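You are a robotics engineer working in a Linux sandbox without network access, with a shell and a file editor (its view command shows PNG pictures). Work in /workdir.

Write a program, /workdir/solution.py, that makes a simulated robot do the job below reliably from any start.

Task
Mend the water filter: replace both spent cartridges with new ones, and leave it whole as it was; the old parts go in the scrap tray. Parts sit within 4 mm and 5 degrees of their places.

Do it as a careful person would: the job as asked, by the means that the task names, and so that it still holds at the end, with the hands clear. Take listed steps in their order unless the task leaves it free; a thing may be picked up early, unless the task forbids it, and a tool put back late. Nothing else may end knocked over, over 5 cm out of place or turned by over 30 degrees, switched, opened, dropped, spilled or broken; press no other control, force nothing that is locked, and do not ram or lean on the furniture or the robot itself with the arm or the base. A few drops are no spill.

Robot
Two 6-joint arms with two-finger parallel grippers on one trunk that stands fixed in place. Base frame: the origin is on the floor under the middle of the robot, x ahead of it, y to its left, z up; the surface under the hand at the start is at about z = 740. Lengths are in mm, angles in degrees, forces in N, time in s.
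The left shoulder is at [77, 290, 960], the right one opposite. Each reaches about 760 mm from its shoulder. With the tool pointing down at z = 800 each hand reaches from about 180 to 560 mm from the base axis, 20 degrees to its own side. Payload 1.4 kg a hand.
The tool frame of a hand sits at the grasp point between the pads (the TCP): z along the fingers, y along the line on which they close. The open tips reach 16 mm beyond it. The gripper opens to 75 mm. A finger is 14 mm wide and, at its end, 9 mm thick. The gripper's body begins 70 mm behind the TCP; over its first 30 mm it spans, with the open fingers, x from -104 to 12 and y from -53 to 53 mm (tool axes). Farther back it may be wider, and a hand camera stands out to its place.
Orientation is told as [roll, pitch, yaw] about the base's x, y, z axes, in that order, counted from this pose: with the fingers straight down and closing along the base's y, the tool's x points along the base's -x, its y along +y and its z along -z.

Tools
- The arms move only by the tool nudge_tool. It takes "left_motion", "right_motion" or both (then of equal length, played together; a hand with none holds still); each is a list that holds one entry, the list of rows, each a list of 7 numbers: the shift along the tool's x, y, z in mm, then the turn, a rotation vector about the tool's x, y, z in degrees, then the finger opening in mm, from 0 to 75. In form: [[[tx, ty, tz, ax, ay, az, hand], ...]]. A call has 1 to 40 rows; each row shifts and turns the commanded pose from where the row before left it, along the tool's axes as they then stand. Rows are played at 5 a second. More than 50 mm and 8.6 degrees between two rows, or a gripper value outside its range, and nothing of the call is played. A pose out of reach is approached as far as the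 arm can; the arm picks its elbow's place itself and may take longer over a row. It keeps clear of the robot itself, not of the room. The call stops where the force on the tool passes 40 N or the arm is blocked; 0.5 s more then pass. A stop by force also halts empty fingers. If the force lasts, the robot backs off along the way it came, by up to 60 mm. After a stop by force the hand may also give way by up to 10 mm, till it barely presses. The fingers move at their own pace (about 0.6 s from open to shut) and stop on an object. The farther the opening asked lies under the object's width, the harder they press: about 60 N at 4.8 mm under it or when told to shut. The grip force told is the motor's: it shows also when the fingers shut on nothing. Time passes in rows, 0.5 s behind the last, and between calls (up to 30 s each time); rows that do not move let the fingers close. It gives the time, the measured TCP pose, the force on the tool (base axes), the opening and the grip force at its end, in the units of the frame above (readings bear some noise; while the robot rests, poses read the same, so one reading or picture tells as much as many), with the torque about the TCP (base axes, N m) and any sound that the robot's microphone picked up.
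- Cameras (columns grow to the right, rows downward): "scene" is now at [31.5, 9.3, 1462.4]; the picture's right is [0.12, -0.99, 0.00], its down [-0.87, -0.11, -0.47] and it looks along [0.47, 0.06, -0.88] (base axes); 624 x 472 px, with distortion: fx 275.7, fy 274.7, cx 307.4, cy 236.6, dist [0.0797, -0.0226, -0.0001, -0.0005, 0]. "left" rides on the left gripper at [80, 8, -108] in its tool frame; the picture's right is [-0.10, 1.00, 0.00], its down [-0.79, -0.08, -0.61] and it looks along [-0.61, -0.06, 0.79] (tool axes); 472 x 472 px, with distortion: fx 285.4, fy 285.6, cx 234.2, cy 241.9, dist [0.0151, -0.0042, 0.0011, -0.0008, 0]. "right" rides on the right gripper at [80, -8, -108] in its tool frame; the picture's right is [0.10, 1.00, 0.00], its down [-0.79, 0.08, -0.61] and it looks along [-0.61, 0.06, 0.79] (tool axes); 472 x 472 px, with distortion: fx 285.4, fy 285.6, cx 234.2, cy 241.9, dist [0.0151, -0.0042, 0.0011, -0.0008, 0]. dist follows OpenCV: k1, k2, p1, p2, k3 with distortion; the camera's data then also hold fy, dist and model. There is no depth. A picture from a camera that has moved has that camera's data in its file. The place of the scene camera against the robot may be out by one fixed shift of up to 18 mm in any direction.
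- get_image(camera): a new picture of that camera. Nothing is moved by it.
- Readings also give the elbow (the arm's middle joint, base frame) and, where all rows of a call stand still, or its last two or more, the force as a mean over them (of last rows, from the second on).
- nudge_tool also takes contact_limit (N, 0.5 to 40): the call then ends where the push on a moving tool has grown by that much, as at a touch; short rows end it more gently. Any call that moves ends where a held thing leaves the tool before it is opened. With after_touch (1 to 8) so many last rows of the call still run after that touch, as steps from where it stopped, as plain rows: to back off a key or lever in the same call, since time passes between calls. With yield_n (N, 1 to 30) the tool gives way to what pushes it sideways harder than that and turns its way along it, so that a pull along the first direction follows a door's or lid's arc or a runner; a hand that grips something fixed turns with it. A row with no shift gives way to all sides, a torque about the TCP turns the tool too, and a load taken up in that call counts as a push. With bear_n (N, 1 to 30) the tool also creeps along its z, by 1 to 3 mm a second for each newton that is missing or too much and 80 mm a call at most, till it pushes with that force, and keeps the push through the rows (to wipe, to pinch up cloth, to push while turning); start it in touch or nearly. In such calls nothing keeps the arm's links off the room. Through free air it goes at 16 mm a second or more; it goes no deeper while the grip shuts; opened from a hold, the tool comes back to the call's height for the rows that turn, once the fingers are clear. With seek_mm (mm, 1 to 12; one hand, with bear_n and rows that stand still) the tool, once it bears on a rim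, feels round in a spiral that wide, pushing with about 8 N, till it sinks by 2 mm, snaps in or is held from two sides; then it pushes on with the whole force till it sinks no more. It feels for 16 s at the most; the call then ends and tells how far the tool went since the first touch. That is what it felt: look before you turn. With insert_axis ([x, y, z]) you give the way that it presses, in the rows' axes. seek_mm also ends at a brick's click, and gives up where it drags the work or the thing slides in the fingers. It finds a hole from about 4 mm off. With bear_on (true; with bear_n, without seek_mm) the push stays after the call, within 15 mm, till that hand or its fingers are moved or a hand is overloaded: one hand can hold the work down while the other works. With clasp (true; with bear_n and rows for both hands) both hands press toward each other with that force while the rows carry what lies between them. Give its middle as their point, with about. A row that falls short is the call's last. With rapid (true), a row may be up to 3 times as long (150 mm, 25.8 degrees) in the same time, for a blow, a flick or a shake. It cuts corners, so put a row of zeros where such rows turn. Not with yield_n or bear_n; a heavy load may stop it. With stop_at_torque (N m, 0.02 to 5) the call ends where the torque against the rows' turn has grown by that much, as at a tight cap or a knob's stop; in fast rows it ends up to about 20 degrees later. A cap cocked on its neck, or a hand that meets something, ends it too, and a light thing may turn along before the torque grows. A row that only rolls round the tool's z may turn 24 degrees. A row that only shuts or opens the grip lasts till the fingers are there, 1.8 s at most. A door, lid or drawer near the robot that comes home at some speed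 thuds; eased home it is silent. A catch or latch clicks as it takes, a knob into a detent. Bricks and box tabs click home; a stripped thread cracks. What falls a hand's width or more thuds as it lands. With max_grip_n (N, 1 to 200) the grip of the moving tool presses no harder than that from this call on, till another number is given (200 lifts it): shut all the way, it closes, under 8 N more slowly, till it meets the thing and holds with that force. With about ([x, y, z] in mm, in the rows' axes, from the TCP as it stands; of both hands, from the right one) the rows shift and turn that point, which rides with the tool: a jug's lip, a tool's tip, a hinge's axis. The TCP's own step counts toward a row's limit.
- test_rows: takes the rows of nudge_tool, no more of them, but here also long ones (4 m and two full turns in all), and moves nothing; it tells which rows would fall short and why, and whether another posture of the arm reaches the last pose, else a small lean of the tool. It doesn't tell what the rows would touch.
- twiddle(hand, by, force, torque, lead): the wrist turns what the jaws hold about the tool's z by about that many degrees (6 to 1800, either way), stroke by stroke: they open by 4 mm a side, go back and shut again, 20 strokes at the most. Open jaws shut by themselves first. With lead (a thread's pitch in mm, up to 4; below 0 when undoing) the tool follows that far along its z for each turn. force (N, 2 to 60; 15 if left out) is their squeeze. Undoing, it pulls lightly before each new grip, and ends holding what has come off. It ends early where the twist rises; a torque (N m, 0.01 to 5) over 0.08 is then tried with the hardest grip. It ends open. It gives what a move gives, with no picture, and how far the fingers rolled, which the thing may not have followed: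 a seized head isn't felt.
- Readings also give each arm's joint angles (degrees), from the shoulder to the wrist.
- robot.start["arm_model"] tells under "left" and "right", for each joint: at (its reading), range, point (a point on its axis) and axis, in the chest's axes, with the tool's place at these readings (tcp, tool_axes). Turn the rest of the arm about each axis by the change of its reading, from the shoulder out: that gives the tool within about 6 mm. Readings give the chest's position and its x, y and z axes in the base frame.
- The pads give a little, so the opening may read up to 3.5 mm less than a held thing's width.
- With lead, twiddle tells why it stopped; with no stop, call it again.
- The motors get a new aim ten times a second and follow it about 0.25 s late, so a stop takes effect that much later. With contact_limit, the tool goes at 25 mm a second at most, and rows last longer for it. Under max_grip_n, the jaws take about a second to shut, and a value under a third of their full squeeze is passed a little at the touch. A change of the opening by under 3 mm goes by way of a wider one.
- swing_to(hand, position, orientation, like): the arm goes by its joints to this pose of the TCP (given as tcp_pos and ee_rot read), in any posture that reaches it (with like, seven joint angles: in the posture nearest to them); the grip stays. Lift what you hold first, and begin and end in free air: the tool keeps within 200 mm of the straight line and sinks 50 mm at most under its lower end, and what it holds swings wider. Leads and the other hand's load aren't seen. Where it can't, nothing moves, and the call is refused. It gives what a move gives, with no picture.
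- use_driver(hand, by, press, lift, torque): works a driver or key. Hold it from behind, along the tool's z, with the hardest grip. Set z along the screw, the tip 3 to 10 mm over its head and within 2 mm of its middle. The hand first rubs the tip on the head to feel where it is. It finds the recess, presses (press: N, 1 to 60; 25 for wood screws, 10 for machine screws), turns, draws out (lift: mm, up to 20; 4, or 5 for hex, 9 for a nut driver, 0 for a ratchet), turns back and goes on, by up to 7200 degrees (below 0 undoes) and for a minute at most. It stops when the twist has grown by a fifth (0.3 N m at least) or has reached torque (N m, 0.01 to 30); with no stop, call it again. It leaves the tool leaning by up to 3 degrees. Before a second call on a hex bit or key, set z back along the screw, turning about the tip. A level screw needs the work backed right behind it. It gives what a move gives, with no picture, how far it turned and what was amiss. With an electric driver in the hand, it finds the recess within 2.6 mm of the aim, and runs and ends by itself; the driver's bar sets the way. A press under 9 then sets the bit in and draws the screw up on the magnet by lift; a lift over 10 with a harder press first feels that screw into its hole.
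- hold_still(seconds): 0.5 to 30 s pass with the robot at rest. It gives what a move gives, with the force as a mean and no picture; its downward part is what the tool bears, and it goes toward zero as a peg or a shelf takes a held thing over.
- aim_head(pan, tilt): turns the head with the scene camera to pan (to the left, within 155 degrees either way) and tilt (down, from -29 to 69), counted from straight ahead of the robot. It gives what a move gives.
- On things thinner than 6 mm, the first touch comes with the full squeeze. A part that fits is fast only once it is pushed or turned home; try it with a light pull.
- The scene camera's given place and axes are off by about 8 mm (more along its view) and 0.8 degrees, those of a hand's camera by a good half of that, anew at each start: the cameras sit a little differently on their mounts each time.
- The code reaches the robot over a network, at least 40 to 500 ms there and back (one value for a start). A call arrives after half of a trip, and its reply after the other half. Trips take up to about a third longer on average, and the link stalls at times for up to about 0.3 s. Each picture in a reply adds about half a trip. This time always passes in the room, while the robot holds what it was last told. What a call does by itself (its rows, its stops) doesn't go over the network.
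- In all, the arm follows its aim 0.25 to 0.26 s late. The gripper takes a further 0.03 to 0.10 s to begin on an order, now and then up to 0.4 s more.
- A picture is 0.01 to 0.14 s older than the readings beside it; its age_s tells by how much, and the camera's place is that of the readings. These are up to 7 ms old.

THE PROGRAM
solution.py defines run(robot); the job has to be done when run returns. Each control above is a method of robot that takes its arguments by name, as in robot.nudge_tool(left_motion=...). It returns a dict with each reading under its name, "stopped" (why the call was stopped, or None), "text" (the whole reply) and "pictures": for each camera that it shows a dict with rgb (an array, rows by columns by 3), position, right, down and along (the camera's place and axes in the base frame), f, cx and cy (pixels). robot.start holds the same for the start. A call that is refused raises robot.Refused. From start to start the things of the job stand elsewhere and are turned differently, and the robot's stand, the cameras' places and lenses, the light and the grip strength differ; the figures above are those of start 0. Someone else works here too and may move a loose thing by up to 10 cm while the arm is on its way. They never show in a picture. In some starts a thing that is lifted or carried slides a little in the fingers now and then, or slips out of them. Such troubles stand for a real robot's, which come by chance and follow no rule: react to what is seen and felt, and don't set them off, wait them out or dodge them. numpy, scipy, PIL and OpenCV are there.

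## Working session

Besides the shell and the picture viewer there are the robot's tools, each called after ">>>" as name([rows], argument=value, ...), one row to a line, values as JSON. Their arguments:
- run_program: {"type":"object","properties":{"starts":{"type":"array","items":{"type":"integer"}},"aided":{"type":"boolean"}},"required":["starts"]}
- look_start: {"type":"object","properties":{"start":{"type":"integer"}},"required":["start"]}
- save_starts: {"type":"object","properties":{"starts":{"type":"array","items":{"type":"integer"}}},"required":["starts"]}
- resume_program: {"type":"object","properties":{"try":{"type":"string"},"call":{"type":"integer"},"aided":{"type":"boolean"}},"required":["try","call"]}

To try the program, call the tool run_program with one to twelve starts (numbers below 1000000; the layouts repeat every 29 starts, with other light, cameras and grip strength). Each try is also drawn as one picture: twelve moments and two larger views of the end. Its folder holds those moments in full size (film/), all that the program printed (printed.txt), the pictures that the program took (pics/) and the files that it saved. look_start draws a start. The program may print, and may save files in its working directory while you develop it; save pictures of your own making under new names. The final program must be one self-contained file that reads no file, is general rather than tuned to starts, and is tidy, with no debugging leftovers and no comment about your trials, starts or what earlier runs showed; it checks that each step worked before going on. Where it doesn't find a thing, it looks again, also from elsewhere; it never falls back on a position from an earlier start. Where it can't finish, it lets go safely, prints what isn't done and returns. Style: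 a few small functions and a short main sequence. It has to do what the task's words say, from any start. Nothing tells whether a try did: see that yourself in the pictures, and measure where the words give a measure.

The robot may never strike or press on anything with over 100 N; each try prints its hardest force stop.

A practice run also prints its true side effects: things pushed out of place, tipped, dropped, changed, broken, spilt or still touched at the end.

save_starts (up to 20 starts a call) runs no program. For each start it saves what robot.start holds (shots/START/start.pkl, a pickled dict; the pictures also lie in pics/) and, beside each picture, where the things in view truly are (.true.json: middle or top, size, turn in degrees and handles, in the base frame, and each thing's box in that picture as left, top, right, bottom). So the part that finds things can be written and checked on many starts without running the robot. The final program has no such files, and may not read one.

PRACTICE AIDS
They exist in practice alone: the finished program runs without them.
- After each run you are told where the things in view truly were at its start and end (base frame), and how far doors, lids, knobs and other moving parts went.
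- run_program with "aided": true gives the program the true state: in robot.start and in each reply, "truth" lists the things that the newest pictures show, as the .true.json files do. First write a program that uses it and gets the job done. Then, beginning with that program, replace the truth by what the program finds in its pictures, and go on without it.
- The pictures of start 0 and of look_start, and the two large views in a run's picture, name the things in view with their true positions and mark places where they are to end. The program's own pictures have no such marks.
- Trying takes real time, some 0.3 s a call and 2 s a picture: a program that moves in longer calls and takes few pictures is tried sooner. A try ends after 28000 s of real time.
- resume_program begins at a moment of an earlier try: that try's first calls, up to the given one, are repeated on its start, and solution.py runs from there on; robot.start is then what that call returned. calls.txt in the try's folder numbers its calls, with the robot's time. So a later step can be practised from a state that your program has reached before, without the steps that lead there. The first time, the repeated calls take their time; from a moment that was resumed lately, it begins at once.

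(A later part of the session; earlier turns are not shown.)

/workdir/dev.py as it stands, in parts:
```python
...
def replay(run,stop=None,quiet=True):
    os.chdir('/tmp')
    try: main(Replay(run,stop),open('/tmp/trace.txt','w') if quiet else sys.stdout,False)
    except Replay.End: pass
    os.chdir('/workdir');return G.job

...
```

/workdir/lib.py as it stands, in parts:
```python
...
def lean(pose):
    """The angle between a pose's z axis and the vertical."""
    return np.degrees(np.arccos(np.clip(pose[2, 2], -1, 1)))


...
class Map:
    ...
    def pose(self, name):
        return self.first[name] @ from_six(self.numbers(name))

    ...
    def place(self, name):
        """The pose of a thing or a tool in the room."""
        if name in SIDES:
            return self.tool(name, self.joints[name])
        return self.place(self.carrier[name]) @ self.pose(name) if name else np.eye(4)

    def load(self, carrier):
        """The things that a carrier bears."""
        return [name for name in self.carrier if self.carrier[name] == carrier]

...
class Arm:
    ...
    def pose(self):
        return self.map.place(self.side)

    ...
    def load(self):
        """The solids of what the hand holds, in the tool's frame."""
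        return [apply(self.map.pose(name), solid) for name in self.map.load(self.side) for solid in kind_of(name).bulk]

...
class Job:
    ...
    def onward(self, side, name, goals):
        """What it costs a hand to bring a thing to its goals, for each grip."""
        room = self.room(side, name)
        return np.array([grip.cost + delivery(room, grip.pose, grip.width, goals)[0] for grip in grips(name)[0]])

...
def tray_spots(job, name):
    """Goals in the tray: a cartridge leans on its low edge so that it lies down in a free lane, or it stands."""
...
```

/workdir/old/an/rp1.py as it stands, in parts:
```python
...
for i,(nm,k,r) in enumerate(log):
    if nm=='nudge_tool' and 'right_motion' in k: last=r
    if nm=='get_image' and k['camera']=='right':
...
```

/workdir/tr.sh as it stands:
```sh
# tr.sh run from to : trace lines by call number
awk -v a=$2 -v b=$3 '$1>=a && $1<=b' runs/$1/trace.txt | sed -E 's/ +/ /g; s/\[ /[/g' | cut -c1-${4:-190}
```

```bash
cd /workdir && cat src/p5.py src/p6.py src/p7.py
```

```text
# ------------------------------------------------------------------- sight

SPENT, FRESH = ["spent 1", "spent 2"], ["fresh 1", "fresh 2"]
THINGS = ["filter", "tray", "leaflet", "holder", "hood"] + FRESH + SPENT
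MOUNTED = dict(zip(SPENT + ["hood"], SOCKETS + [HOOD_SEAT]))
WEIGHTS = {"white": 0.5, "grey": 0.5, "clear": 0.2}
ENOUGH = 0.62
CELL = 10
GRID = box(range(160, 800, CELL), range(-900, 600, CELL), [TABLE])


def quality(found, looks):
    """The share of an outline that the picture bears out; faint edges count less."""
    weights = np.array([WEIGHTS.get(colour, 1) for _, colour in looks])
    return (found.agreed @ weights) / (found.shown @ weights + 6)


def onto_ray(pose, point, origin, ray):
    """Slide a pose over the table until a point of it lies on a ray."""
    point = apply(pose, point)
    return shift(*origin + ray * (point[2] - origin[2]) / min(ray[2], -0.01) - point) @ pose


def promise(view, pose, layers, depth):
    """A quick rating of a pose: are the colours right just inside its outline, and other outside?"""
    spots, normals, colours, _ = outline(view, pose, layers)
    pixels, step = view.project(apply(pose, spots)), normals * depth
    change = view.image[view.cells(pixels - step)] - view.image[view.cells(pixels + step)]
    plain = contrast(change[:, None], colours)[:, 0] > np.where(np.isin(colours, PALE), 0.04, 0.07)
    right = view.shows(colours, pixels - step) & plain
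    return right.sum() / (len(right) + 3)


def telling(view, pose, looks, others, hidden):
    """The layers of a thing that have the colour by which it is sought."""
    layers = layered(view, pose, looks, others, hidden)
    return [layer for layer in layers if layer[1] == layers[0][1]]


def in_view(view, pose, looks, others):
    """Is most of the outline of a thing's telling solids unhidden?"""
    shown = outline(view, pose, telling(view, pose, looks, others, view.hidden))[0]
    return len(shown) > 4 + 0.55 * len(outline(view, pose, telling(view, pose, looks, [], view.hidden * 0))[0])


class Sight:
    """Takes pictures and keeps the map up to date with them.

    It also knows which points of the grid were seen bare, and which things were missed where the map has them.
    """

    def __init__(self, robot, world):
        self.robot, self.map = robot, world
        self.bare, self.doubted, self.stray = np.zeros(len(GRID), bool), set(), 190
        self.tuned = {"scene"}

    def parts(self, name):
        """The things that move as one with this one, with their poses from it."""
        if name != "filter":
            return {name: np.eye(4)}
        mounted = {part: self.map.pose(part) for part in self.map.load(name)} if name in self.map.slot else MOUNTED
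        return {**mounted, name: np.eye(4)}

    def looks(self, name):
        """The coloured solids of a thing and its parts, those of its telling colour first."""
        looks = [(apply(pose, corners), colour) for part, pose in self.parts(name).items()
                 for corners, colour in kind_of(part).looks]
        return sorted(looks, key=lambda solid: solid[1] != kind_of(name).looks[0][1])

    def others(self, view, name, shade=None):
        """The solids of all other things in the camera's frame; with a shade, only those of that colour."""
        eye = inv(self.map.eye(view))
        places = {other: eye @ self.map.place(other) for other in self.map.carrier if other not in self.parts(name)}
        return [apply(places[other], corners) for other in places for corners, colour in kind_of(other).looks
                if colour == shade or not shade and colour != "clear"]

    def picture(self, camera):
        for side in SIDES:
            self.map.loosen(side + " play", PLAY / 4)
        return View(camera, self.robot.get_image(camera=camera)["pictures"][camera])

    def lock_on(self, view, name, looks, seeds, enough):
        """Fit something from several starts around where it is expected, and learn from the best fit."""
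        expected, slopes = self.map.expect(view, name)
        doubt = slopes @ self.map.cov @ slopes.T * 4
        fits = [fit(view, seed @ expected, looks, [], doubt, 14) for seed in seeds]
        found = max(fits, key=lambda found: quality(found, looks))
        return quality(found, looks) > enough and self.map.learn(expected, slopes, found, 60)

    def check_camera(self, side):
        """Find how a hand's camera sits, from the outline of its own fingers."""
        looks = [(corners, "black") for corners in jaws(FINGER_LOOKS, self.map.width[side])]
        seeds = [shift(*seed) for seed in itertools.product((-4, 4), (-4, 4), (-9, 0, 9))]
        return self.lock_on(self.picture(side), side, looks, seeds, 0.4)

    def tune(self, view):
        """An arm's errors are large at first: its camera is trusted only once it has found the filter."""
        if view.camera not in self.tuned:
            seeds = [turn(*seed) for seed in itertools.product(range(-8, 9, 4), repeat=2)]
            locked = "filter" in self.map.carrier and self.lock_on(view, "filter", self.looks("filter"), seeds, ENOUGH)
            if locked or self.search(view, "filter"):
                self.tuned.add(view.camera)
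        return view.camera in self.tuned

    def hide_arms(self, view):
        eye = inv(self.map.eye(view))
        for side in SIDES:
            solids = arm_bulk(side, self.map.place(side), self.map.width[side])
            for solid in solids[:5] if side == view.camera else solids:
                view.paint(view.hidden, apply(eye, solid))

    def note_bare_table(self, view):
        cells = view.cells(view.project(apply(inv(self.map.eye(view)), GRID)))
        white = view.masks[COLOURS.index("white")][cells] & (view.image[cells].mean(1) > 0.8)
        self.bare |= white & (view.hidden[cells] == 0)

    def bareness(self, point, radius):
        """The share of a disc on the table that was seen bare."""
        return self.bare[norm((GRID - point)[:, :2], axis=1) < radius].sum() / (np.pi * (radius / CELL) ** 2)

    def look(self, camera, wanted=(), stray=190):
        """Take a picture, follow the things in it and seek the wanted ones that far around; gives the things seen."""
        view, self.stray = self.picture(camera), stray
        self.hide_arms(view)
        if not self.tune(view):
            return []
        known = [name for name in THINGS if name in self.map.carrier and self.map.carrier[name] != "filter"]
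        scores = {name: self.follow(view, name) for name in known}
        seen = [name for name in scores if scores[name] == 1]
        for name in THINGS:
            if name not in seen and not self.map.carrier.get(name):
                due = name not in scores or self.should_show(view, name)
                missed = due and scores.get(name, 1) < 0.35
                if missed:
                    self.doubted.add(name)
                if (missed or name in wanted and (due or name in self.doubted)) and self.search(view, name):
                    seen.append(name)
        self.doubted -= set(seen)
        self.note_bare_table(view)
        return [part for name in seen for part in self.parts(name)]

    def should_show(self, view, name):
        return in_view(view, inv(self.map.eye(view)) @ self.map.place(name), self.looks(name), self.others(view, name))

    def refit_slid(self, view, name, expected, doubt, found):
        """Try whether a held thing has slid or swung in the fingers; gives the better fit."""
        looks, others, slides = self.looks(name), self.others(view, name), self.map.slides(name)
        fits = [fit(view, expected @ from_six(seed @ slides), looks, others, doubt + slides.T @ slides * 30, 12)
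                for seed in itertools.product((0, 7, 14, 22, 30), (-12, 0, 12))]
        slid = max(fits, key=lambda slid: quality(slid, looks))
        if quality(slid, looks) > max(quality(found, looks) + 0.12, 0.55):
            self.map.give(name, 10)
            return slid
        return found

    def follow(self, view, name):
        """Fit a thing where the map has it; gives 1 if it is there, else the quality of the fit."""
        looks, others, held = self.looks(name), self.others(view, name), self.map.carrier[name]
        spread = kind_of(name).stances[0][2]
        if held:
            self.map.give(name, 0.7)
        expected, slopes = self.map.expect(view, name)
        doubt = slopes @ self.map.cov @ slopes.T * 4 + np.diag(spread) ** 2 / (400 if held else 50)
        reach = min(3 + np.sqrt(np.trace(doubt[:3, :3])) * view.focal[0] / norm(expected[:3, 3]) / 2, 16)
        found = fit(view, expected, looks, others, doubt, reach)
        if held == view.camera and quality(found, looks) < 0.8:
            found = self.refit_slid(view, name, expected, doubt, found)
        trusted = held or reach < 10 or in_view(view, found.pose, looks, others)
        if quality(found, looks) < (0.5 if held else ENOUGH) or not trusted:
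            return quality(found, looks)
        if self.map.learn(expected, slopes, found):
            return 1
        if held in (None, view.camera):
            self.map.set(name, np.full(6, 4) if held else spread, self.map.place(name), held)
        return int(self.map.learn(*self.map.expect(view, name), found))

    def patches(self, view, name):
        """Rays to the patches of a thing's telling colour that nothing else accounts for, and their scale."""
        (corners, colour), eye = self.looks(name)[0], self.map.eye(view)
        scale = np.ptp(corners, axis=0)[:2].mean() * view.focal[0] / max(eye[2, 3] - TABLE - 60, 100) / 4
        taken = view.hidden.copy()
        for points in self.others(view, name, colour):
            view.paint(taken, points)
        blurred = cv2.GaussianBlur(np.float32(view.masks[COLOURS.index(colour)] & (taken == 0)), (0, 0), scale)
        peaks = (blurred == cv2.dilate(blurred, np.ones((9, 9)))) & (blurred > 0.08) & (blurred < 0.97)
        peaks = sorted(np.argwhere(peaks), key=lambda peak: -blurred[tuple(peak)])
        return [eye[:3, :3] @ view.ray(peak[::-1]) for peak in peaks[:14]], scale

    def plausible(self, name, place):
        """A thing is on the table, not turned round or far from where the map has it, and no mere drawing."""
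        known = self.map.place(name) if name in self.map.carrier else shift(*place[:3, 3]) @ turn(z=-90)
        near = norm((place - known)[:2, 3]) < self.stray and (name in SPENT + FRESH or place[:3, 0] @ known[:3, 0] > 0)
        real = name not in FRESH or "leaflet" in self.map.carrier
        return near and real and 150 < place[0, 3] < 850 and abs(place[1, 3]) < 850

    def candidates(self, view, name):
        """Fits of a thing in each of its stances on the patches of its colour: (score, fit, guess, spread)."""
        looks, others, eye = self.looks(name), self.others(view, name), self.map.eye(view)
        rays, scale = self.patches(view, name)
        middles = [corners.mean(0) for corners, colour in looks if colour == looks[0][1]][:2]
        slack = 0.7 if view.camera in self.tuned else np.repeat((100, 16), 3)

        def rating(guess):
            return promise(view, guess, layered(view, guess, looks, [], view.hidden), 1 + scale / 3)

        for rank, (stance, turns, spread) in enumerate(kind_of(name).stances):
            guesses = [onto_ray(shift(z=TABLE) @ turn(z=angle) @ stance, middle, eye[:3, 3], ray)
                       for ray, middle, angle in itertools.product(rays, middles, turns)]
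            guesses = [inv(eye) @ guess for guess in guesses if self.plausible(name, guess)]
            for guess in sorted(guesses, key=rating)[-8:]:
                found = fit(view, guess, looks, others, np.diag(np.square(spread) + slack), max(4, scale))
                yield quality(found, looks) - 0.03 * rank, found, eye @ guess, np.array(spread)

    def search(self, view, name):
        """Seek a thing anywhere in a view; gives whether it was found."""
        looks, others = self.looks(name), self.others(view, name)
        fits = sorted(self.candidates(view, name), key=lambda item: -item[0])
        for score, found, guess, spread in fits:
            if (score > max(ENOUGH, fits[0][0] - 0.15) and in_view(view, found.pose, looks, others)
                    and self.has_room(name, self.map.eye(view) @ found.pose)
                    and promise(view, found.pose, telling(view, found.pose, looks, others, view.hidden), 2) > 0.6):
                return self.record(view, name, found, guess, spread)
        return False

    def has_room(self, name, place):
        """Could a thing be at this place without being inside another? The hood is hollow."""
        rest = [other for other in self.map.carrier if other not in self.parts(name) and "hood" not in (name, other)]
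        return not rest or gap([apply(place, solid) for solid in kind_of(name).bulk], self.map.bulk(rest)) > -15

    def record(self, view, name, found, guess, spread):
        """Take in a thing found by a search: where the map had it after all, or at a new place."""
        if name in self.map.carrier and self.map.learn(*self.map.expect(view, name), found):
            return True
        parts, step = self.parts(name), to_six(inv(guess) @ self.map.eye(view) @ found.pose)
        self.map.set(name, spread * np.where(spread > 5, 4, 1), guess @ from_six(step * (spread > 5)))
        for part in list(parts)[:-1]:
            self.map.set(part, np.zeros(6), self.map.place(name) @ parts[part], name)
        return self.map.learn(*self.map.expect(view, name), found, np.inf)


# ---------------------------------------------------------------- planning

FURNITURE = [box((-500, 1200), (-1500, 1500), (0, TABLE)), box((-70, 168), (-445, 445), (0, 890)),
             box((-70, 70), (-55, 55), (0, 1500))]
UNSEEN = {"filter": box((150, 900), (-900, 900), (0, 920)), "leaflet": box((590, 900), (-900, 900), (0, 1500))}
OTHER = {"left": "right", "right": "left"}
CHANCE = np.random.default_rng(0)


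class Room:
    """What an arm has to keep clear of: furniture, things (without one), the other arm (at these poses)."""

    def __init__(self, world, side, without=None, others=None):
        self.map, self.side = world, side
        solids = FURNITURE + [UNSEEN[name] for name in UNSEEN if name not in world.carrier]
        solids += world.bulk([name for name in world.carrier if name != without and world.carrier[name] != side])
        normals = np.vstack([ConvexHull(solid).equations[:, :3] for solid in solids if len(solid) <= 8])
        self.directions = np.vstack([DIRECTIONS, np.unique(-normals.round(3), axis=0)])
        for pose in others or [world.place(OTHER[side])]:
            solids += arm_bulk(OTHER[side], pose, world.width[OTHER[side]])
        self.bottoms = -extents(solids, -self.directions)

    def gap(self, pose, opening, load=()):
        """The room around the arm at this tool pose, and around the solids that it holds."""
        *solids, upper_arm = arm_bulk(self.side, pose, opening)
        reaches = extents(solids + [apply(pose, solid) for solid in load], self.directions)
        return min((self.bottoms[None] - reaches[:, None]).max(2).min(), gap([apply(pose, CAMERA)], [upper_arm]))

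    def strain(self, poses):
        """The cost of tool poses for nearing the joints' limits and for a twisted wrist; infinite beyond reach."""
        q = angles(self.side, inv(self.map.foot(self.side)) @ poses) - self.map.numbers(self.side + " joints")
        slack = np.minimum(q - LOWEST, HIGHEST - q)
        limits = (6 / (np.abs(slack) + 4) + np.clip(15 - slack, 0, 15) ** 2 / 40).sum(-1)
        twist = (((q[..., 4:] - (90, 0)) / (70, 140)) ** 2).sum(-1)
        return np.where(slack.min(-1) < 1.5, np.inf, limits + twist)

    def best(self, costs, paths, opening, load=()):
        """The cheapest of several paths of tool poses, as (cost, index); the cost is infinite if none will do."""
        costs, best = costs + self.strain(paths).max(1), (np.inf, None)
        for index in np.argsort(costs):
            room = 20.0
            for pose in paths[index]:
                if costs[index] + crowding(room) < best[0]:
                    room = min(room, self.gap(pose, opening, load))
            if costs[index] + crowding(room) < best[0]:
                best = costs[index] + crowding(room), index
        return best

    def route(self, goal, opening, load):
        """Joint readings that lead from where the arm is to a tool pose, with as much room as can be had."""
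        ends = [self.map.joints[self.side], self.map.reading(self.side, goal)]
        poses = [self.map.tool(self.side, q) for q in ends]
        tight = [(pose[:3, 3], min(self.gap(pose, opening, load), 35)) for pose in poses]

        def free(start, end, share):
            steps = joint_steps(start, end, 2.0)
            for q in steps[::-4] + steps[-3::-4] + steps[-2::-2]:
                pose = self.map.tool(self.side, q)
                need = min([35] + [room + 0.25 * max(norm(pose[:3, 3] - point) - 15, 0) for point, room in tight])
                if self.gap(pose, opening, load) < min(need * share, need - 2):
                    return False
            return True

        for share in (0.75, 0.5, 0.3):
            branches = [[ends[0]]], [[ends[1]]]
            for via in self.detours(*ends):
                paths = [next((path + [via] for path in known if free(path[-1], via, share)), None)
                         for known in branches]
                if all(paths):
                    stops = paths[0] + paths[1][-2::-1]
                    return [q for leg in zip(stops, stops[1:]) for q in joint_steps(*leg, 4.5)] or ends[1:]
                for path, known in zip(paths, branches):
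                    known += [path] if path else []
        raise Trouble(f"the {self.side} arm finds no free way")

    def detours(self, start, end):
        """Postures to go by: the start itself, then ones over the straight way, then ones beside it."""
        yield start
        offsets = [(part, (-back, 0, up)) for up, back in ((50, 15), (25, 90), (60, 70), (120, 50), (160, 130))
                   for part in (0.5, 0, 1)]
        offsets += [(np.clip(CHANCE.uniform(-0.5, 1.4), 0, 1), CHANCE.uniform((-0.8, -0.7, 0), (0.3, 0.7, 1)) * size)
                    for size in range(60, 260, 4)]
        for part, offset in offsets:
            pose = shift(*offset) @ self.map.tool(self.side, start + (end - start) * part)
            yield np.clip(self.map.reading(self.side, pose), LOWEST + 2, HIGHEST - 2)


def crowding(room):
    """The cost of having only so much room."""
    return np.inf if room < 2 else max(12 / room - 0.6, 0)


def joint_steps(start, end, step):
    """Postures from start to end, without the start; the wrist may turn faster than the arm."""
    count = int(np.ceil(np.max(np.abs(end - start) / (1, 1, 1, 1.5, 1.5, 1.8)) / step))
    return [start + (end - start) * k / count for k in range(1, count + 1)]


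# -------------------------------------------------------------------- arms

FRICTION = np.array([0.25, 1.0, 0.8, 0.8, 0.55, 0.55])
FINE = np.array([0.08, 0.1, 0.12, 0.2, 0.2, 0.3])
STIFFNESS = np.radians([80, 80, 80, 10, 10, 10])
REST = {side: tool_at((250, 420 * sign, 1040), 30 * sign, 10) for side, sign in SIDES.items()}


class Arm:
    """Moves a tool to true poses. Each joint's command leads its aim by what friction and load hold back."""

    def __init__(self, robot, world, side):
        self.robot, self.map, self.side = robot, world, side
        self.command, self.opening, self.heard = read_tool(robot.start, side), 75.0, ""
        self.lead = np.array([-FRICTION, FRICTION])

    def pose(self):
        return self.map.place(self.side)

    def held(self):
        return next(iter(self.map.load(self.side)), None)

    def send(self, aims):
        """Command these joint angles one after the other."""
        poses = [self.command]
        for q in aims:
            poses += between(poses[-1], chain(self.side, q)[0], 48, 8.4)
        for k in range(0, len(poses) - 1, 40):
            part = poses[k:k + 41]
            rows = [[*to_six(inv(start) @ end).tolist(), self.opening] for start, end in zip(part, part[1:])]
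            reply = self.robot.nudge_tool(**{self.side + "_motion": [rows]})
            self.map.note(reply)
            self.command, self.heard = part[-1], self.heard + reply.get("heard", "")
            if reply["stopped"] or "out of reach" in reply["text"]:
                self.command = read_tool(reply, self.side)
                raise Trouble(f"the {self.side} arm was stopped")

    def bearing_up(self, q, force):
        """The command that has the tool bear this many N upward at these joint angles."""
        return q + levers(self.side, q, (0, 0, 0))[:, 2] * force / STIFFNESS

    def follow(self, goals, fine=1.0):
        """Pass through these joint readings and come to rest at the last; gives which way each joint went."""
        q, ways, aims = self.map.joints[self.side], np.zeros(6), []
        weight = kind_of(self.held()).weight if self.held() else 0
        for goal in goals:
            going = np.abs(goal - q) > FINE * fine
            ways, q = np.where(going, np.sign(goal - q), ways), np.where(going, goal, q)
            rest = self.bearing_up(goal, weight) + self.lead.mean(0)
            aims.append(rest + ways * np.ptp(self.lead, axis=0) / 2)
        self.send(aims + aims[-1:] * 2 + [rest])
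        return ways

    def move(self, pose, step=20.0):
        """Go to a pose in a straight line."""
        self.follow([self.map.reading(self.side, point) for point in between(self.pose(), pose, step)])

    def settle(self, pose, within=1.5, point=(0, 0, 0)):
        """Correct until a point of the tool is that near to where the pose has it."""
        goal = self.map.reading(self.side, pose)
        for _ in range(7):
            miss = (apply(self.pose(), point) - apply(pose, point)) * (1, 1, 0.5)
            if max(norm(miss), norm(to_six(inv(pose) @ self.pose())[3:])) < within:
                return
            ways = self.follow([goal], within)
            short = np.clip(goal - self.map.joints[self.side], -0.6, 0.6)
            self.lead += short * np.where(ways == [[-1], [1]], 0.6, 0.3) * np.abs(ways)
            self.lead = np.clip(self.lead, FRICTION * [[-3.5], [-1.5]], FRICTION * [[1.5], [3.5]])

    def load(self):
        """The solids of what the hand holds, in the tool's frame."""
        return [apply(self.map.pose(name), solid) for name in self.map.load(self.side) for solid in kind_of(name).bulk]

    def travel(self, pose):
        """Go to a pose around whatever is in the way."""
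        self.follow(Room(self.map, self.side).route(pose, self.map.width[self.side], self.load()))

    def rest(self):
        if norm(self.pose()[:3, 3] - REST[self.side][:3, 3]) > 40:
            self.travel(REST[self.side])

    def back_off(self):
        """Get out from between things: upward with a load, else backward."""
        room, pose = Room(self.map, self.side), self.pose()
        ways = [] if self.held() else [pose @ shift(z=-back) for back in (30, 60, 90)]
        ways += [shift(z=up) @ pose for up in range(20, 170, 20)]
        ways = [pose] + [way for way in ways if room.strain(way) < np.inf]
        way = max(ways, key=lambda way: min(room.gap(way, self.map.width[self.side], self.load()), 15))
        if way is not pose:
            self.move(way)

    def push(self, force):
        """Press down with this many N; the arm may well report that it is blocked."""
        with suppress(Trouble):
            self.send([self.bearing_up(self.map.joints[self.side], -force) + self.lead.mean(0)] * 4)

    def press(self, aim, height, forces):
        """Lower a held thing to aim(height) and press ever harder, till it clicks or plainly stands on a rim.

        Gives how far it has stayed over aim(0).
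        """
        self.heard = ""
        self.move(aim(height), 4)
        for force in forces:
            self.push(force)
            if "snap" in self.heard or force > 5 and self.pose()[2, 3] - aim(0)[2, 3] > 11:
                break
        self.push(0)
        return self.pose()[2, 3] - aim(0)[2, 3]

    def jaws(self, opening):
        self.opening = float(opening)
        self.send([angles(self.side, self.command)] * 4)
```

```bash
cd /workdir && cat dev.py dev_solution.py res_solution.py; ls runs/033_start133 runs/033_start135; cat runs/033_start135/printed.txt | tail -30
```

```text
"""development wrapper: logs calls, traces steps, saves overlays"""
from off import *
import os,traceback
def pack(r):
    r=dict(r)
    if r.get('pictures'): r['pictures']={c:{**p,'rgb':cv2.imencode('.png',p['rgb'])[1]} for c,p in r['pictures'].items()}
    return r
def unpack(r):
    r=dict(r)
    if r.get('pictures'): r['pictures']={c:{**p,'rgb':cv2.imdecode(p['rgb'],1)} for c,p in r['pictures'].items()}
    return r
class Rec:
    def __init__(s,robot): s.r=robot;s.start=robot.start;s.Refused=robot.Refused;s.log=[('start',{},pack(robot.start))];s.last=robot.start;s.truth=None
    def __getattr__(s,n):
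        def f(**k):
            if len(s.log)>G.limit: raise RuntimeError('call limit')
            try: r=getattr(s.r,n)(**k)
            except s.Refused as e: say('!! REFUSED',e);s.log.append((n,k,{'refused':str(e)}));raise
            s.log.append((n,k,pack(r)))
            if n!='get_image':
                s.last=r
                if r['stopped'] or r.get('heard') or 'reach' in r['text'] or 'short' in r['text']: say('!!',r['stopped'],r.get('heard'),r['text'][:300].split('time_s')[0].replace('\n',' ') if not r.get('heard') or r['stopped'] else '')
            if 'truth' in r: s.truth=r['truth']
            return r
        return f
    def save(s): pickle.dump(s.log,open('log.pkl','wb'));pickle.dump(G.states,open('states.pkl','wb'))
class G: states={};limit=450;rob=None;out=None;depth=0;ov=True;job=None
def say(*a):
    print('%3d %4.0f %s'%(len(G.rob.log)-1,G.rob.last['time_s'],' '*G.depth),*a,file=G.out,flush=True)
def ps(p): return '(%.0f,%.0f,%.0f t%.0f h%.0f)'%(*p[:3,3],180-lean(p),bearing(p[:3,2]))
def hp(s): p=s.map.place('hood');return '%s h%.0f l%.0f'%(apply(p,(0,0,69.5)),bearing(p[:3,2]),lean(p))
def wrap(owner,name,before=None,after=None):
    f=getattr(owner,name)
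    def g(*a,**k):
        if before: say(name,before(*a,**k))
        G.depth+=bool(before)
        try: r=f(*a,**k)
        except (Trouble,ValueError,cv2.error) as t:
            if before and not getattr(t,'said',0):
                say('TROUBLE',t if isinstance(t,Trouble) else 'CRASH '+repr(t));t.said=1
                if not isinstance(t,Trouble): traceback.print_exc()
            raise
        finally: G.depth-=bool(before)
        if after: say('='+name,after(r,*a,**k))
        return r
    g.__name__=name;setattr(owner,name,g)
def force(a): return 'F%s w%.1f'%(np.round(G.rob.last[a.side+'_wrist_force']).astype(int),a.map.width[a.side])
def miss(a,p): return '%s miss %s %s'%(a.side[0],a.pose()[:3,3]-p[:3,3],to_six(inv(p)@a.pose())[3:])+' '+force(a)
def looked(r,s,camera,wanted=(),stray=0):
    m=s.map;n=len(G.rob.log)-1
    if G.ov: cv2.imwrite('ov/%03d.jpg'%n,overlay(s,1),[1,88])
    d=[]
    for k in m.carrier:
        if k in r and m.carrier[k]!='filter':
            P=m.place(k);e=P[:3,3]-G.before[k][:3,3] if k in G.before else None
            d.append(k[:2]+k[-1]+('NEW(%.0f,%.0f,%.0f l%.0f)'%(*P[:3,3],lean(P)) if e is None else '(%.0f,%.0f,%.0f|%.0f)'%(*e,norm(to_six(inv(P)@G.before[k])[3:5])) if norm(e)>1.5 else '')+('[in hand %s l%.0f]'%(inv(m.pose(k))[:3,3],lean(P)) if m.carrier[k] else ''))
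    t=''
    if G.rob.truth:
        E=errors(m,G.rob.truth);c=E['filter'][0]*(1,1,0) if 'filter' in E else 0
        t=' ERR '+fmt({k:(e-c,a) for k,(e,a) in E.items() if k in r and (norm(e-c)>4 or abs(a)>2.5)})
    return camera+' '+' '.join(d)+(' DOUBT %s'%s.doubted if s.doubted else '')+t
def install():
    f=Sight.look
    def look(s,camera,wanted=(),stray=190):
        G.states[len(G.rob.log)]=pickle.dumps((s.map,s.doubted,camera,list(wanted)))
        G.before={k:s.map.place(k) for k in s.map.carrier};return f(s,camera,wanted,stray)
    Sight.look=look
    wrap(Sight,'look',None,looked);wrap(Sight,'check_camera',None,lambda r,s,side:'%s %s %s'%(side,r,s.map.mean[s.map.slot[side+' camera']]))
    for n in 'survey take_off_hood scrap install put_on_hood let_go'.split(): wrap(lib,n,lambda job,*a:(setattr(G,'job',job),' '.join(a))[1])
    wrap(lib,'mount',lambda job,name,seats:'%s %s'%(name,[np.round(offset(job,name,s),1) for s in seats]))
    for n in 'pick hand_over'.split(): wrap(Job,n,lambda s,name,*a:name)
    wrap(Job,'grasp',lambda s,arm,name,grip,spin:'%s %s %s grip %s'%(arm.side,name,ps(s.map.place(name)@spin@grip.pose),ps(grip.pose)))
    wrap(Job,'release',lambda s,arm:'%s at %s lean %.0f'%(arm.held(),s.map.place(arm.held())[:3,3],lean(s.map.place(arm.held()))))
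    wrap(Job,'recover',lambda s:'');wrap(Job,'shove_hood',lambda s,o:hp(s),lambda r,s,o:hp(s))
    wrap(Arm,'travel',None,lambda r,a,p:ps(p)+' '+miss(a,p));wrap(Arm,'move',None,lambda r,a,p,*k,**kk:ps(p)+' '+miss(a,p))
    wrap(Arm,'settle',None,lambda r,a,p,*k,**kk:miss(a,p));wrap(Arm,'jaws',None,lambda r,a,o:'%s %s'%(o,force(a)))
    wrap(Arm,'push',None,lambda r,a,f,*k:'%s z%.1f %s'%(f,a.pose()[2,3],force(a)))
install()
def main(robot,out=None,ov=True):
    G.rob=Rec(robot);G.out=out or open('trace.txt','w');G.ov=ov;os.makedirs('ov',exist_ok=True);t=time.process_time()
    try: lib.run(G.rob)
    except Exception: traceback.print_exc(file=G.out);traceback.print_exc(limit=-3)
    finally:
        if not out: G.rob.save();print(*[' '.join(l.split()[:1]+l.split()[3:])[:60]+';' for l in open('trace.txt') if 'TROUBLE' in l][:12])
        print('calls',len(G.rob.log),'t',G.rob.last['time_s'],'cpu %.0f'%(time.process_time()-t))
class Replay:
    class Refused(Exception): pass
    class End(BaseException): pass
    def __init__(s,run,stop=None):
        s.L=pickle.load(open(f'/workdir/runs/{run}/log.pkl','rb'))[:stop and stop+1];s.start=unpack(s.L[0][2]);s.k=0
    def __getattr__(s,n):
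        def f(**k):
            s.k+=1
            if s.k>=len(s.L): raise s.End()
            m,kk,r=s.L[s.k]
            if m!=n or set(kk)!=set(k) or n=='get_image' and kk!=k: print('DIVERGED at',s.k,n,m);raise s.End()
            if 'refused' in r: raise s.Refused(r['refused'])
            return unpack(r)
        return f
def replay(run,stop=None,quiet=True):
    os.chdir('/tmp')
    try: main(Replay(run,stop),open('/tmp/trace.txt','w') if quiet else sys.stdout,False)
    except Replay.End: pass
    os.chdir('/workdir');return G.job

def state(run,call):
    """a Sight as it was before the look at this call"""
    L=pickle.load(open(f'/workdir/runs/{run}/log.pkl','rb'));m,d,c,w=pickle.loads(pickle.load(open(f'/workdir/runs/{run}/states.pkl','rb'))[call])
    S=Sight(Fake(unpack(L[call][2])),m);S.doubted=d;S.tuned|=set(SIDES) if call>16 else set()
    class R: log=[0]*(call+1);last={'time_s':0};truth=L[call][2].get('truth')
    G.rob=R;G.out=sys.stdout;G.ov=False
    return S,c,w

def resume(robot,m,bare=None,skip=(),stop=None):
    """go on from a resumed moment with a map from a traced run"""
    class Start:
        start=dict(robot.start)
    J=lib.Job
    def make(rob):
        job=J.__new__(J);job.robot=rob;job.map=m;job.sight=Sight(rob,m);job.sight.tuned|=set(SIDES)
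        job.arms={s:Arm(rob,m,s) for s in SIDES};job.troubles=0;job.grip=hood_grips()[0];job.origin=None;job.eyes=[]
        for s in SIDES:
            r=rob.swing_to(hand=s,position=list(rob.start[s+'_tcp_pos']),orientation=list(rob.start[s+'_ee_rot']))
        m.note(r);G.job=job
        if bare is not None: job.sight.bare|=bare
        job.sight.doubted.add('hood');return job
    lib.Job=make;lib.survey=lambda job:job.sight.look('scene',['hood']) and None
    for n in skip: setattr(lib,n,lambda *a:None)
    main(robot)
import sys;sys.path.insert(0,'/workdir')
import dev
def run(robot): dev.main(robot)
import sys;sys.path.insert(0,'/workdir')
import dev,pickle
def run(robot):
    m=pickle.load(open('/workdir/v/%s.pkl'%open('/workdir/v/which').read().strip(),'rb'))[0]
    dev.resume(robot,m,skip=('scrap','install','check_tray'))
runs/033_start133:
calls.txt
film
film.png
log.pkl
ov
pics
printed.txt
solution.py
states.pkl
trace.txt

runs/033_start135:
calls.txt
film
film.png
log.pkl
ov
pics
printed.txt
solution.py
states.pkl
trace.txt
Gave up: no hand can take spent 2. Not done: scrap the second spent cartridge, fit the first new cartridge, fit the second new cartridge, put the hood back, check the tray.
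36 the right arm was stopped; 64 the right arm was stopped; 81 spent 1 is not where it was; 146 no hand can take spent 2; 146 no hand can take spent 2; 146 no hand can take spent 2; 146 no hand can take spent 2; 146 no hand can take spent 2; 146 no hand can take spent 2; 146 no hand can take spent 2; 146 no hand can take spent 2; 146 no hand can take spent 2;
calls 148 t 327.7 cpu 66
```

```bash
cd /workdir && sh tr.sh 033_start135 16 147 170 | head -150
```

```text
 16 47 =look right try let ERR 
 16 47 take_off_hood 
 16 47 pick hood
 16 47 grasp right hood (448,8,910 t40 h70) grip (4,-0,140 t40 h180)
 17 52 =jaws 32 F[1 -1 1] w32.6
 18 57 =travel (430,-40,971 t40 h70) r miss [-4.5 -1.5 -2.7] [-0.2 0.8 0.2] F[-1 0 0] w32.6
 19 58 =move (430,-40,971 t40 h70) r miss [-3.1 -0.3 -2.2] [0. 0.5 0. ] F[-3 0 -1] w32.6
 19 58 =settle r miss [-3.1 -0.3 -2.2] [0. 0.5 0. ] F[-3 0 -1] w32.6
 20 58 =look right fir let fr1 fr2 ERR 
 21 61 =move (440,-13,936 t40 h69) r miss [-2.6 -2.5 -0.8] [-0.4 0.3 0.4] F[-2 -1 -1] w32.6
 24 66 =settle r miss [-1.1 -0.6 -2.2] [-0.4 0.2 0.3] F[-2 -1 -1] w32.6
 25 66 =look right fr1 fr2 ERR 
 26 70 =move (448,8,910 t40 h70) r miss [1. 0.7 2.2] [-0. -0.2 -0.1] F[0 0 0] w32.6
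 31 78 =settle r miss [0.4 0.6 1.1] [-0. -0.2 -0.1] F[0 0 0] w32.6
 32 79 =jaws 0 F[0 -1 0] w13.0
 33 82 =move (448,9,936 t40 h70) r miss [-0. 0.1 -5.1] [-0.2 0.3 0.1] F[2 0 -2] w13.0
 34 86 =move (448,9,1037 t40 h70) r miss [0.3 0.5 1.6] [0.2 -0.6 -0.3] F[-6 -4 -5] w13.0
 35 86 =look right fir hod(-5,-15,1|4)[in hand [-1.7 -1.1 139.4] l3] fr1 fr2 ERR hood(-3,-10,1|-1)
 36 94 !! stopped in row 24 (right hand): the held thing left the tool; the commanded pose is now the measured one thud 
 36 94 TROUBLE the right arm was stopped
 36 94 recover 
 37 95 =jaws 0 F[2 0 1] w0.0
 38 97 =jaws 32 F[0 0 0] w32.1
 38 97 take_off_hood 
 39 99 =travel (447,-521,942 t25 h-30) r miss [-1.4 2.7 -5.4] [-0.3 1.4 -0.3] F[0 0 -1] w32.1
 40 99 =look right hod(35,130,-3|2) ERR 
 40 99 scrap spent 1
 40 99 pick spent 1
 40 99 grasp right spent 1 (435,-23,855 t15 h70) grip (-2,0,-15 t15 h0)
 41 106 =jaws 62 F[-2 1 -1] w62.0
 42 111 =travel (428,-43,933 t15 h70) r miss [-6.8 2.4 -3.1] [-1.4 0.3 -0. ] F[-5 -3 -2] w62.0
 43 113 =move (428,-43,933 t15 h70) r miss [-3.8 3. 1.3] [-1. -0.2 -0. ] F[-5 -3 -3] w62.0
 48 120 =settle r miss [-3.1 2.4 1.4] [-0.6 -0.1 0.1] F[-1 1 -1] w62.0
 49 120 =look right fir let fr1 ERR 
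 50 123 =move (432,-32,889 t15 h70) r miss [-0.9 0.6 1.8] [-0.1 -0. 0.2] F[0 0 -1] w62.0
 50 123 =settle r miss [-0.9 0.6 1.8] [-0.1 -0. 0.2] F[0 0 -1] w62.0
 51 123 =look right fir let fr1 ERR 
 52 126 =move (435,-24,855 t15 h70) r miss [-2.2 0.5 2.4] [-0.1 -0.1 -0.1] F[-3 -2 0] w62.0
 59 137 =settle r miss [-0.2 1. 1.5] [-0.1 -0.2 0.2] F[-1 -1 1] w62.0
 60 139 =jaws 0 F[0 0 0] w43.2
 61 142 !! None pop 
 61 142 =move (435,-23,882 t15 h70) r miss [2. 1.1 -3.1] [-0.1 0.2 0.1] F[2 1 -2] w42.9
 62 144 =move (435,-23,912 t15 h70) r miss [-0.7 -0.9 -4.9] [-0.7 0.9 0.2] F[6 4 0] w42.9
 63 144 =look right sp1[in hand [-1.9 0.1 -15.4] l3] let fr1 ERR spent1(0,-1,13|-0)
 64 149 !! stopped in row 8 (right hand): the held thing left the tool; the commanded pose is now the measured one None 
 64 149 TROUBLE the right arm was stopped
 64 149 recover 
 65 150 =jaws 0 F[-5 -5 -4] w0.1
 66 152 =jaws 62 F[-6 -4 -4] w61.8
 66 152 scrap spent 1
 67 156 =travel (331,-51,1025 t25 h43) r miss [17.9 5.2 -19.2] [0.1 -0.5 -0.7] F[-3 -2 -2] w61.8
 68 156 =look right fir let hor fr1 fr2 DOUBT {'spent 1'} ERR 
 69 162 =travel (250,-420,1040 t10 h-30) r miss [18.2 -0.7 -21.9] [0.4 0. -0.6] F[-2 1 -2] w61.8
 70 162 =look scene fir sp1(-47,60,-97|110) hod try let hor fr1 fr2 ERR spent1(-2,1,2|-10)
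 70 162 pick spent 1
 70 162 grasp right spent 1 (380,35,789 t27 h6) grip (-4,0,-51 t80 h0)
 71 169 =jaws 62 F[-1 1 -1] w61.8
 72 179 =travel (344,31,860 t27 h6) r miss [19. 5.3 -19.8] [0.6 0.6 0.3] F[0 -1 0] w61.8
 73 180 =move (344,31,860 t27 h6) r miss [16.9 0.2 -23.3] [-0.2 0.5 -0.1] F[-1 -2 -1] w61.8
 80 191 =settle r miss [10.1 -2.1 -12.2] [-0.5 0.4 -0. ] F[-1 -1 0] w61.8
 81 191 =look right fir sp1(6,-1,-10|10) hor fr1 fr2 ERR 
 81 191 TROUBLE spent 1 is not where it was
 81 191 recover 
 81 191 scrap spent 1
 81 191 pick spent 1
 81 191 grasp right spent 1 (384,35,787 t22 h13) grip (-4,0,-52 t95 h0)
 82 197 =jaws 62 F[0 -1 0] w61.8
 83 199 =travel (354,28,861 t22 h13) r miss [10.2 -2. -6.8] [-0. 0.5 -0. ] F[-2 -3 0] w61.8
 84 200 =move (354,28,861 t22 h13) r miss [8.7 -3. -7.7] [-0.4 0.5 0.4] F[-2 -4 0] w61.8
 91 211 =settle r miss [9. -2.5 -6.6] [-0.3 0.5 0.2] F[-2 -1 0] w61.8
 92 211 =look right fir sp1 hor fr1 ERR 
 93 214 =move (369,32,819 t23 h12) r miss [6.1 -2.8 -10.7] [-0.8 0.1 -0.5] F[-2 -3 -2] w61.8
100 225 =settle r miss [4.7 -6.5 -11. ] [-1.4 0. 0.1] F[-1 -2 -2] w61.8
101 225 =look right fir sp1 fr1 ERR 
102 228 =move (382,35,787 t23 h12) r miss [10.1 4.7 0.5] [0.5 0.6 0.4] F[0 0 1] w61.8
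109 239 =settle r miss [3.3 -6.8 -8.7] [-1.3 0.1 -0.1] F[-2 -3 0] w61.8
110 240 =jaws 0 F[-2 -2 0] w43.1
111 243 =move (386,29,804 t22 h9) r miss [4.9 0. -8.1] [-0.4 0.2 0.4] F[0 0 -2] w43.1
112 245 =move (386,29,834 t22 h9) r miss [5. -1.3 -9.8] [-0.9 0. 0.3] F[2 5 -2] w43.1
113 245 =look right fir sp1(-6,3,8|2)[in hand [5. -0. -54.9] l112] fr1 ERR 
115 257 =travel (426,-237,823 t19 h2) r miss [0.3 7.3 -10.1] [-0.1 1.1 0.4] F[0 0 -2] w42.6
116 263 =travel (343,-91,974 t40 h-54) l miss [-5.5 3.6 -2.3] [0.6 0.7 -0.1] F[-1 3 -1] w75.0
117 265 =move (426,-237,823 t19 h2) r miss [-0.3 6.8 -10.7] [-0.1 1.2 0.3] F[-3 -1 -1] w42.6
124 276 =settle r miss [0.9 0.4 -10.5] [0.2 1.2 0.3] F[-1 0 -1] w42.6
125 276 =look right sp1(2,1,-1|1)[in hand [4.6 -0.1 -55.4] l77] try let ERR 
126 276 =look left sp1[in hand [4.4 -0.2 -55.3] l77] try let ERR 
127 280 =move (425,-238,783 t20 h6) r miss [2.7 0.8 -10.3] [0.1 1.4 0.2] F[1 0 0] w42.6
134 291 =settle r miss [2.3 0.5 -11.1] [0.3 1.2 0.3] F[-1 0 -2] w42.6
135 291 =look right sp1[in hand [5.1 0.2 -55.9] l77] try ERR 
136 291 =look left sp1[in hand [4.8 0.1 -55.7] l77] try let ERR 
137 296 =move (425,-237,765 t20 h8) r miss [9.5 2.3 2.6] [-0.1 -0.4 0.1] F[-4 -2 5] w42.6
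138 297 =push 3 z766.7 F[-6 -1 10] w42.6
139 299 =push 0 z766.9 F[-7 -1 7] w42.6
139 299 release spent 1 at [489.4 -234.4 784.3] lean 77
140 302 =jaws 56 F[0 0 0] w56.6
141 304 =move (415,-238,834 t19 h8) r miss [1.3 0.4 -13.1] [0.2 1.2 0.2] F[0 1 -1] w56.6
142 304 =look right try let ERR 
143 304 =look left try let DOUBT {'spent 1'} ERR 
144 313 =travel (250,420,1040 t10 h30) l miss [-2.6 3.1 3.2] [-0.9 0.2 -0.3] F[1 0 2] w75.0
145 316 =travel (444,-241,1000 t12 h9) r miss [-0.8 -0.1 -8.5] [-0. 0.9 0.4] F[-3 0 -1] w56.6
146 316 =look right fir(6,-1,0|0) sp1(-4,1,-9|7) hod(6,-1,-0|0) try(7,-1,-0|0) let(6,-0,0|0) ERR spent1(-0,-1,4|-6)
146 316 scrap spent 2
146 316 pick spent 2
146 316 TROUBLE no hand can take spent 2
146 316 recover 
146 316 scrap spent 2
146 316 pick spent 2
146 316 TROUBLE no hand can take spent 2
146 316 recover 
146 316 scrap spent 2
146 316 pick spent 2
146 316 TROUBLE no hand can take spent 2
146 316 recover 
146 316 scrap spent 2
146 316 pick spent 2
146 316 TROUBLE no hand can take spent 2
146 316 recover 
146 316 scrap spent 2
146 316 pick spent 2
146 316 TROUBLE no hand can take spent 2
146 316 recover 
146 316 scrap spent 2
146 316 pick spent 2
146 316 TROUBLE no hand can take spent 2
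146 316 recover 
146 316 scrap spent 2
146 316 pick spent 2
146 316 TROUBLE no hand can take spent 2
146 316 recover 
146 316 scrap spent 2
146 316 pick spent 2
146 316 TROUBLE no hand can take spent 2
146 316 recover 
146 316 scrap spent 2
146 316 pick spent 2
146 316 TROUBLE no hand can take spent 2
146 316 let_go 
146 316 recover 
147 328 =travel (250,-420,1040 t10 h-30) r miss [-0.9 11. -16.3] [0.2 1.4 0.2] F[-1 2 -2] w56.6
```

View /workdir/runs/033_start135/film.png

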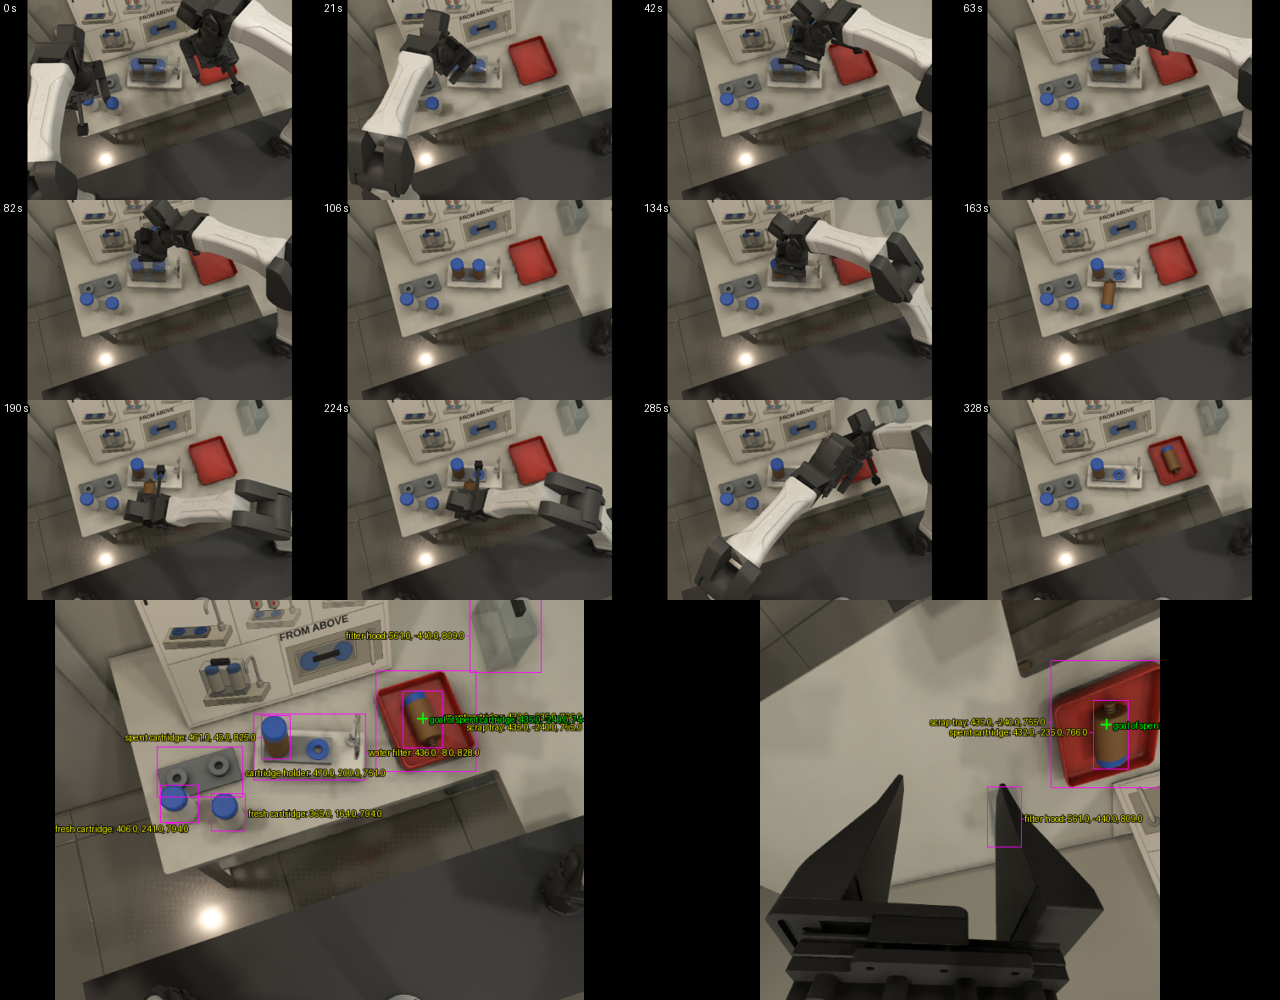

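```bash
cd /workdir && cat > q.py <<'E'
from dev import *
import dev
L=pickle.load(open('runs/033_start135/log.pkl','rb'))
for k in (36,37,38,63,64,65,66):
    n,kw,r=L[k]
    print(k,n,len(kw.get('right_motion',[[]])[0]),r['right_tcp_pos'],r['right_ee_rot'],r['time_s'],r['text'][:260].split('time_s')[0].replace('\n',' '))
print(np.round(L[64][1]['right_motion'][0][:12],1))
job=replay('033_start135',146)
m=job.map
for n in m.carrier: print(n,m.carrier[n],np.round(m.place(n)[:3,3]),round(lean(m.place(n))))
name='spent 2'
goals=tray_spots(job,name);print(len(goals),sorted({round(g.cost,2) for g in goals}))
for g in goals[:40:2]: print(round(g.cost,2),np.round(g.pose[:3,3]),round(lean(g.pose)))
for s in SIDES: print(s,np.round(job.onward(s,name,goals),1))
print(inv(m.place('tray'))@m.place('spent 1'))
E
python3 q.py
```

```text
36 nudge_tool 24 [525.0, -569.0, 948.6] [-1.0, -46.7, -27.9] 93.8 
37 nudge_tool 4 [524.9, -568.9, 948.6] [-1.0, -46.7, -27.9] 95.3 
38 nudge_tool 4 [525.1, -568.7, 948.5] [-1.0, -46.7, -27.9] 97.1 Traceback (most recent call last):
  File "/workdir/q.py", line 6, in <module>
    print(k,n,len(kw.get('right_motion',[[]])[0]),r['right_tcp_pos'],r['right_ee_rot'],r['time_s'],r['text'][:260].split('time_s')[0].replace('\n',' '))
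                                                  ~^^^^^^^^^^^^^^^^^
KeyError: 'right_tcp_pos'
```

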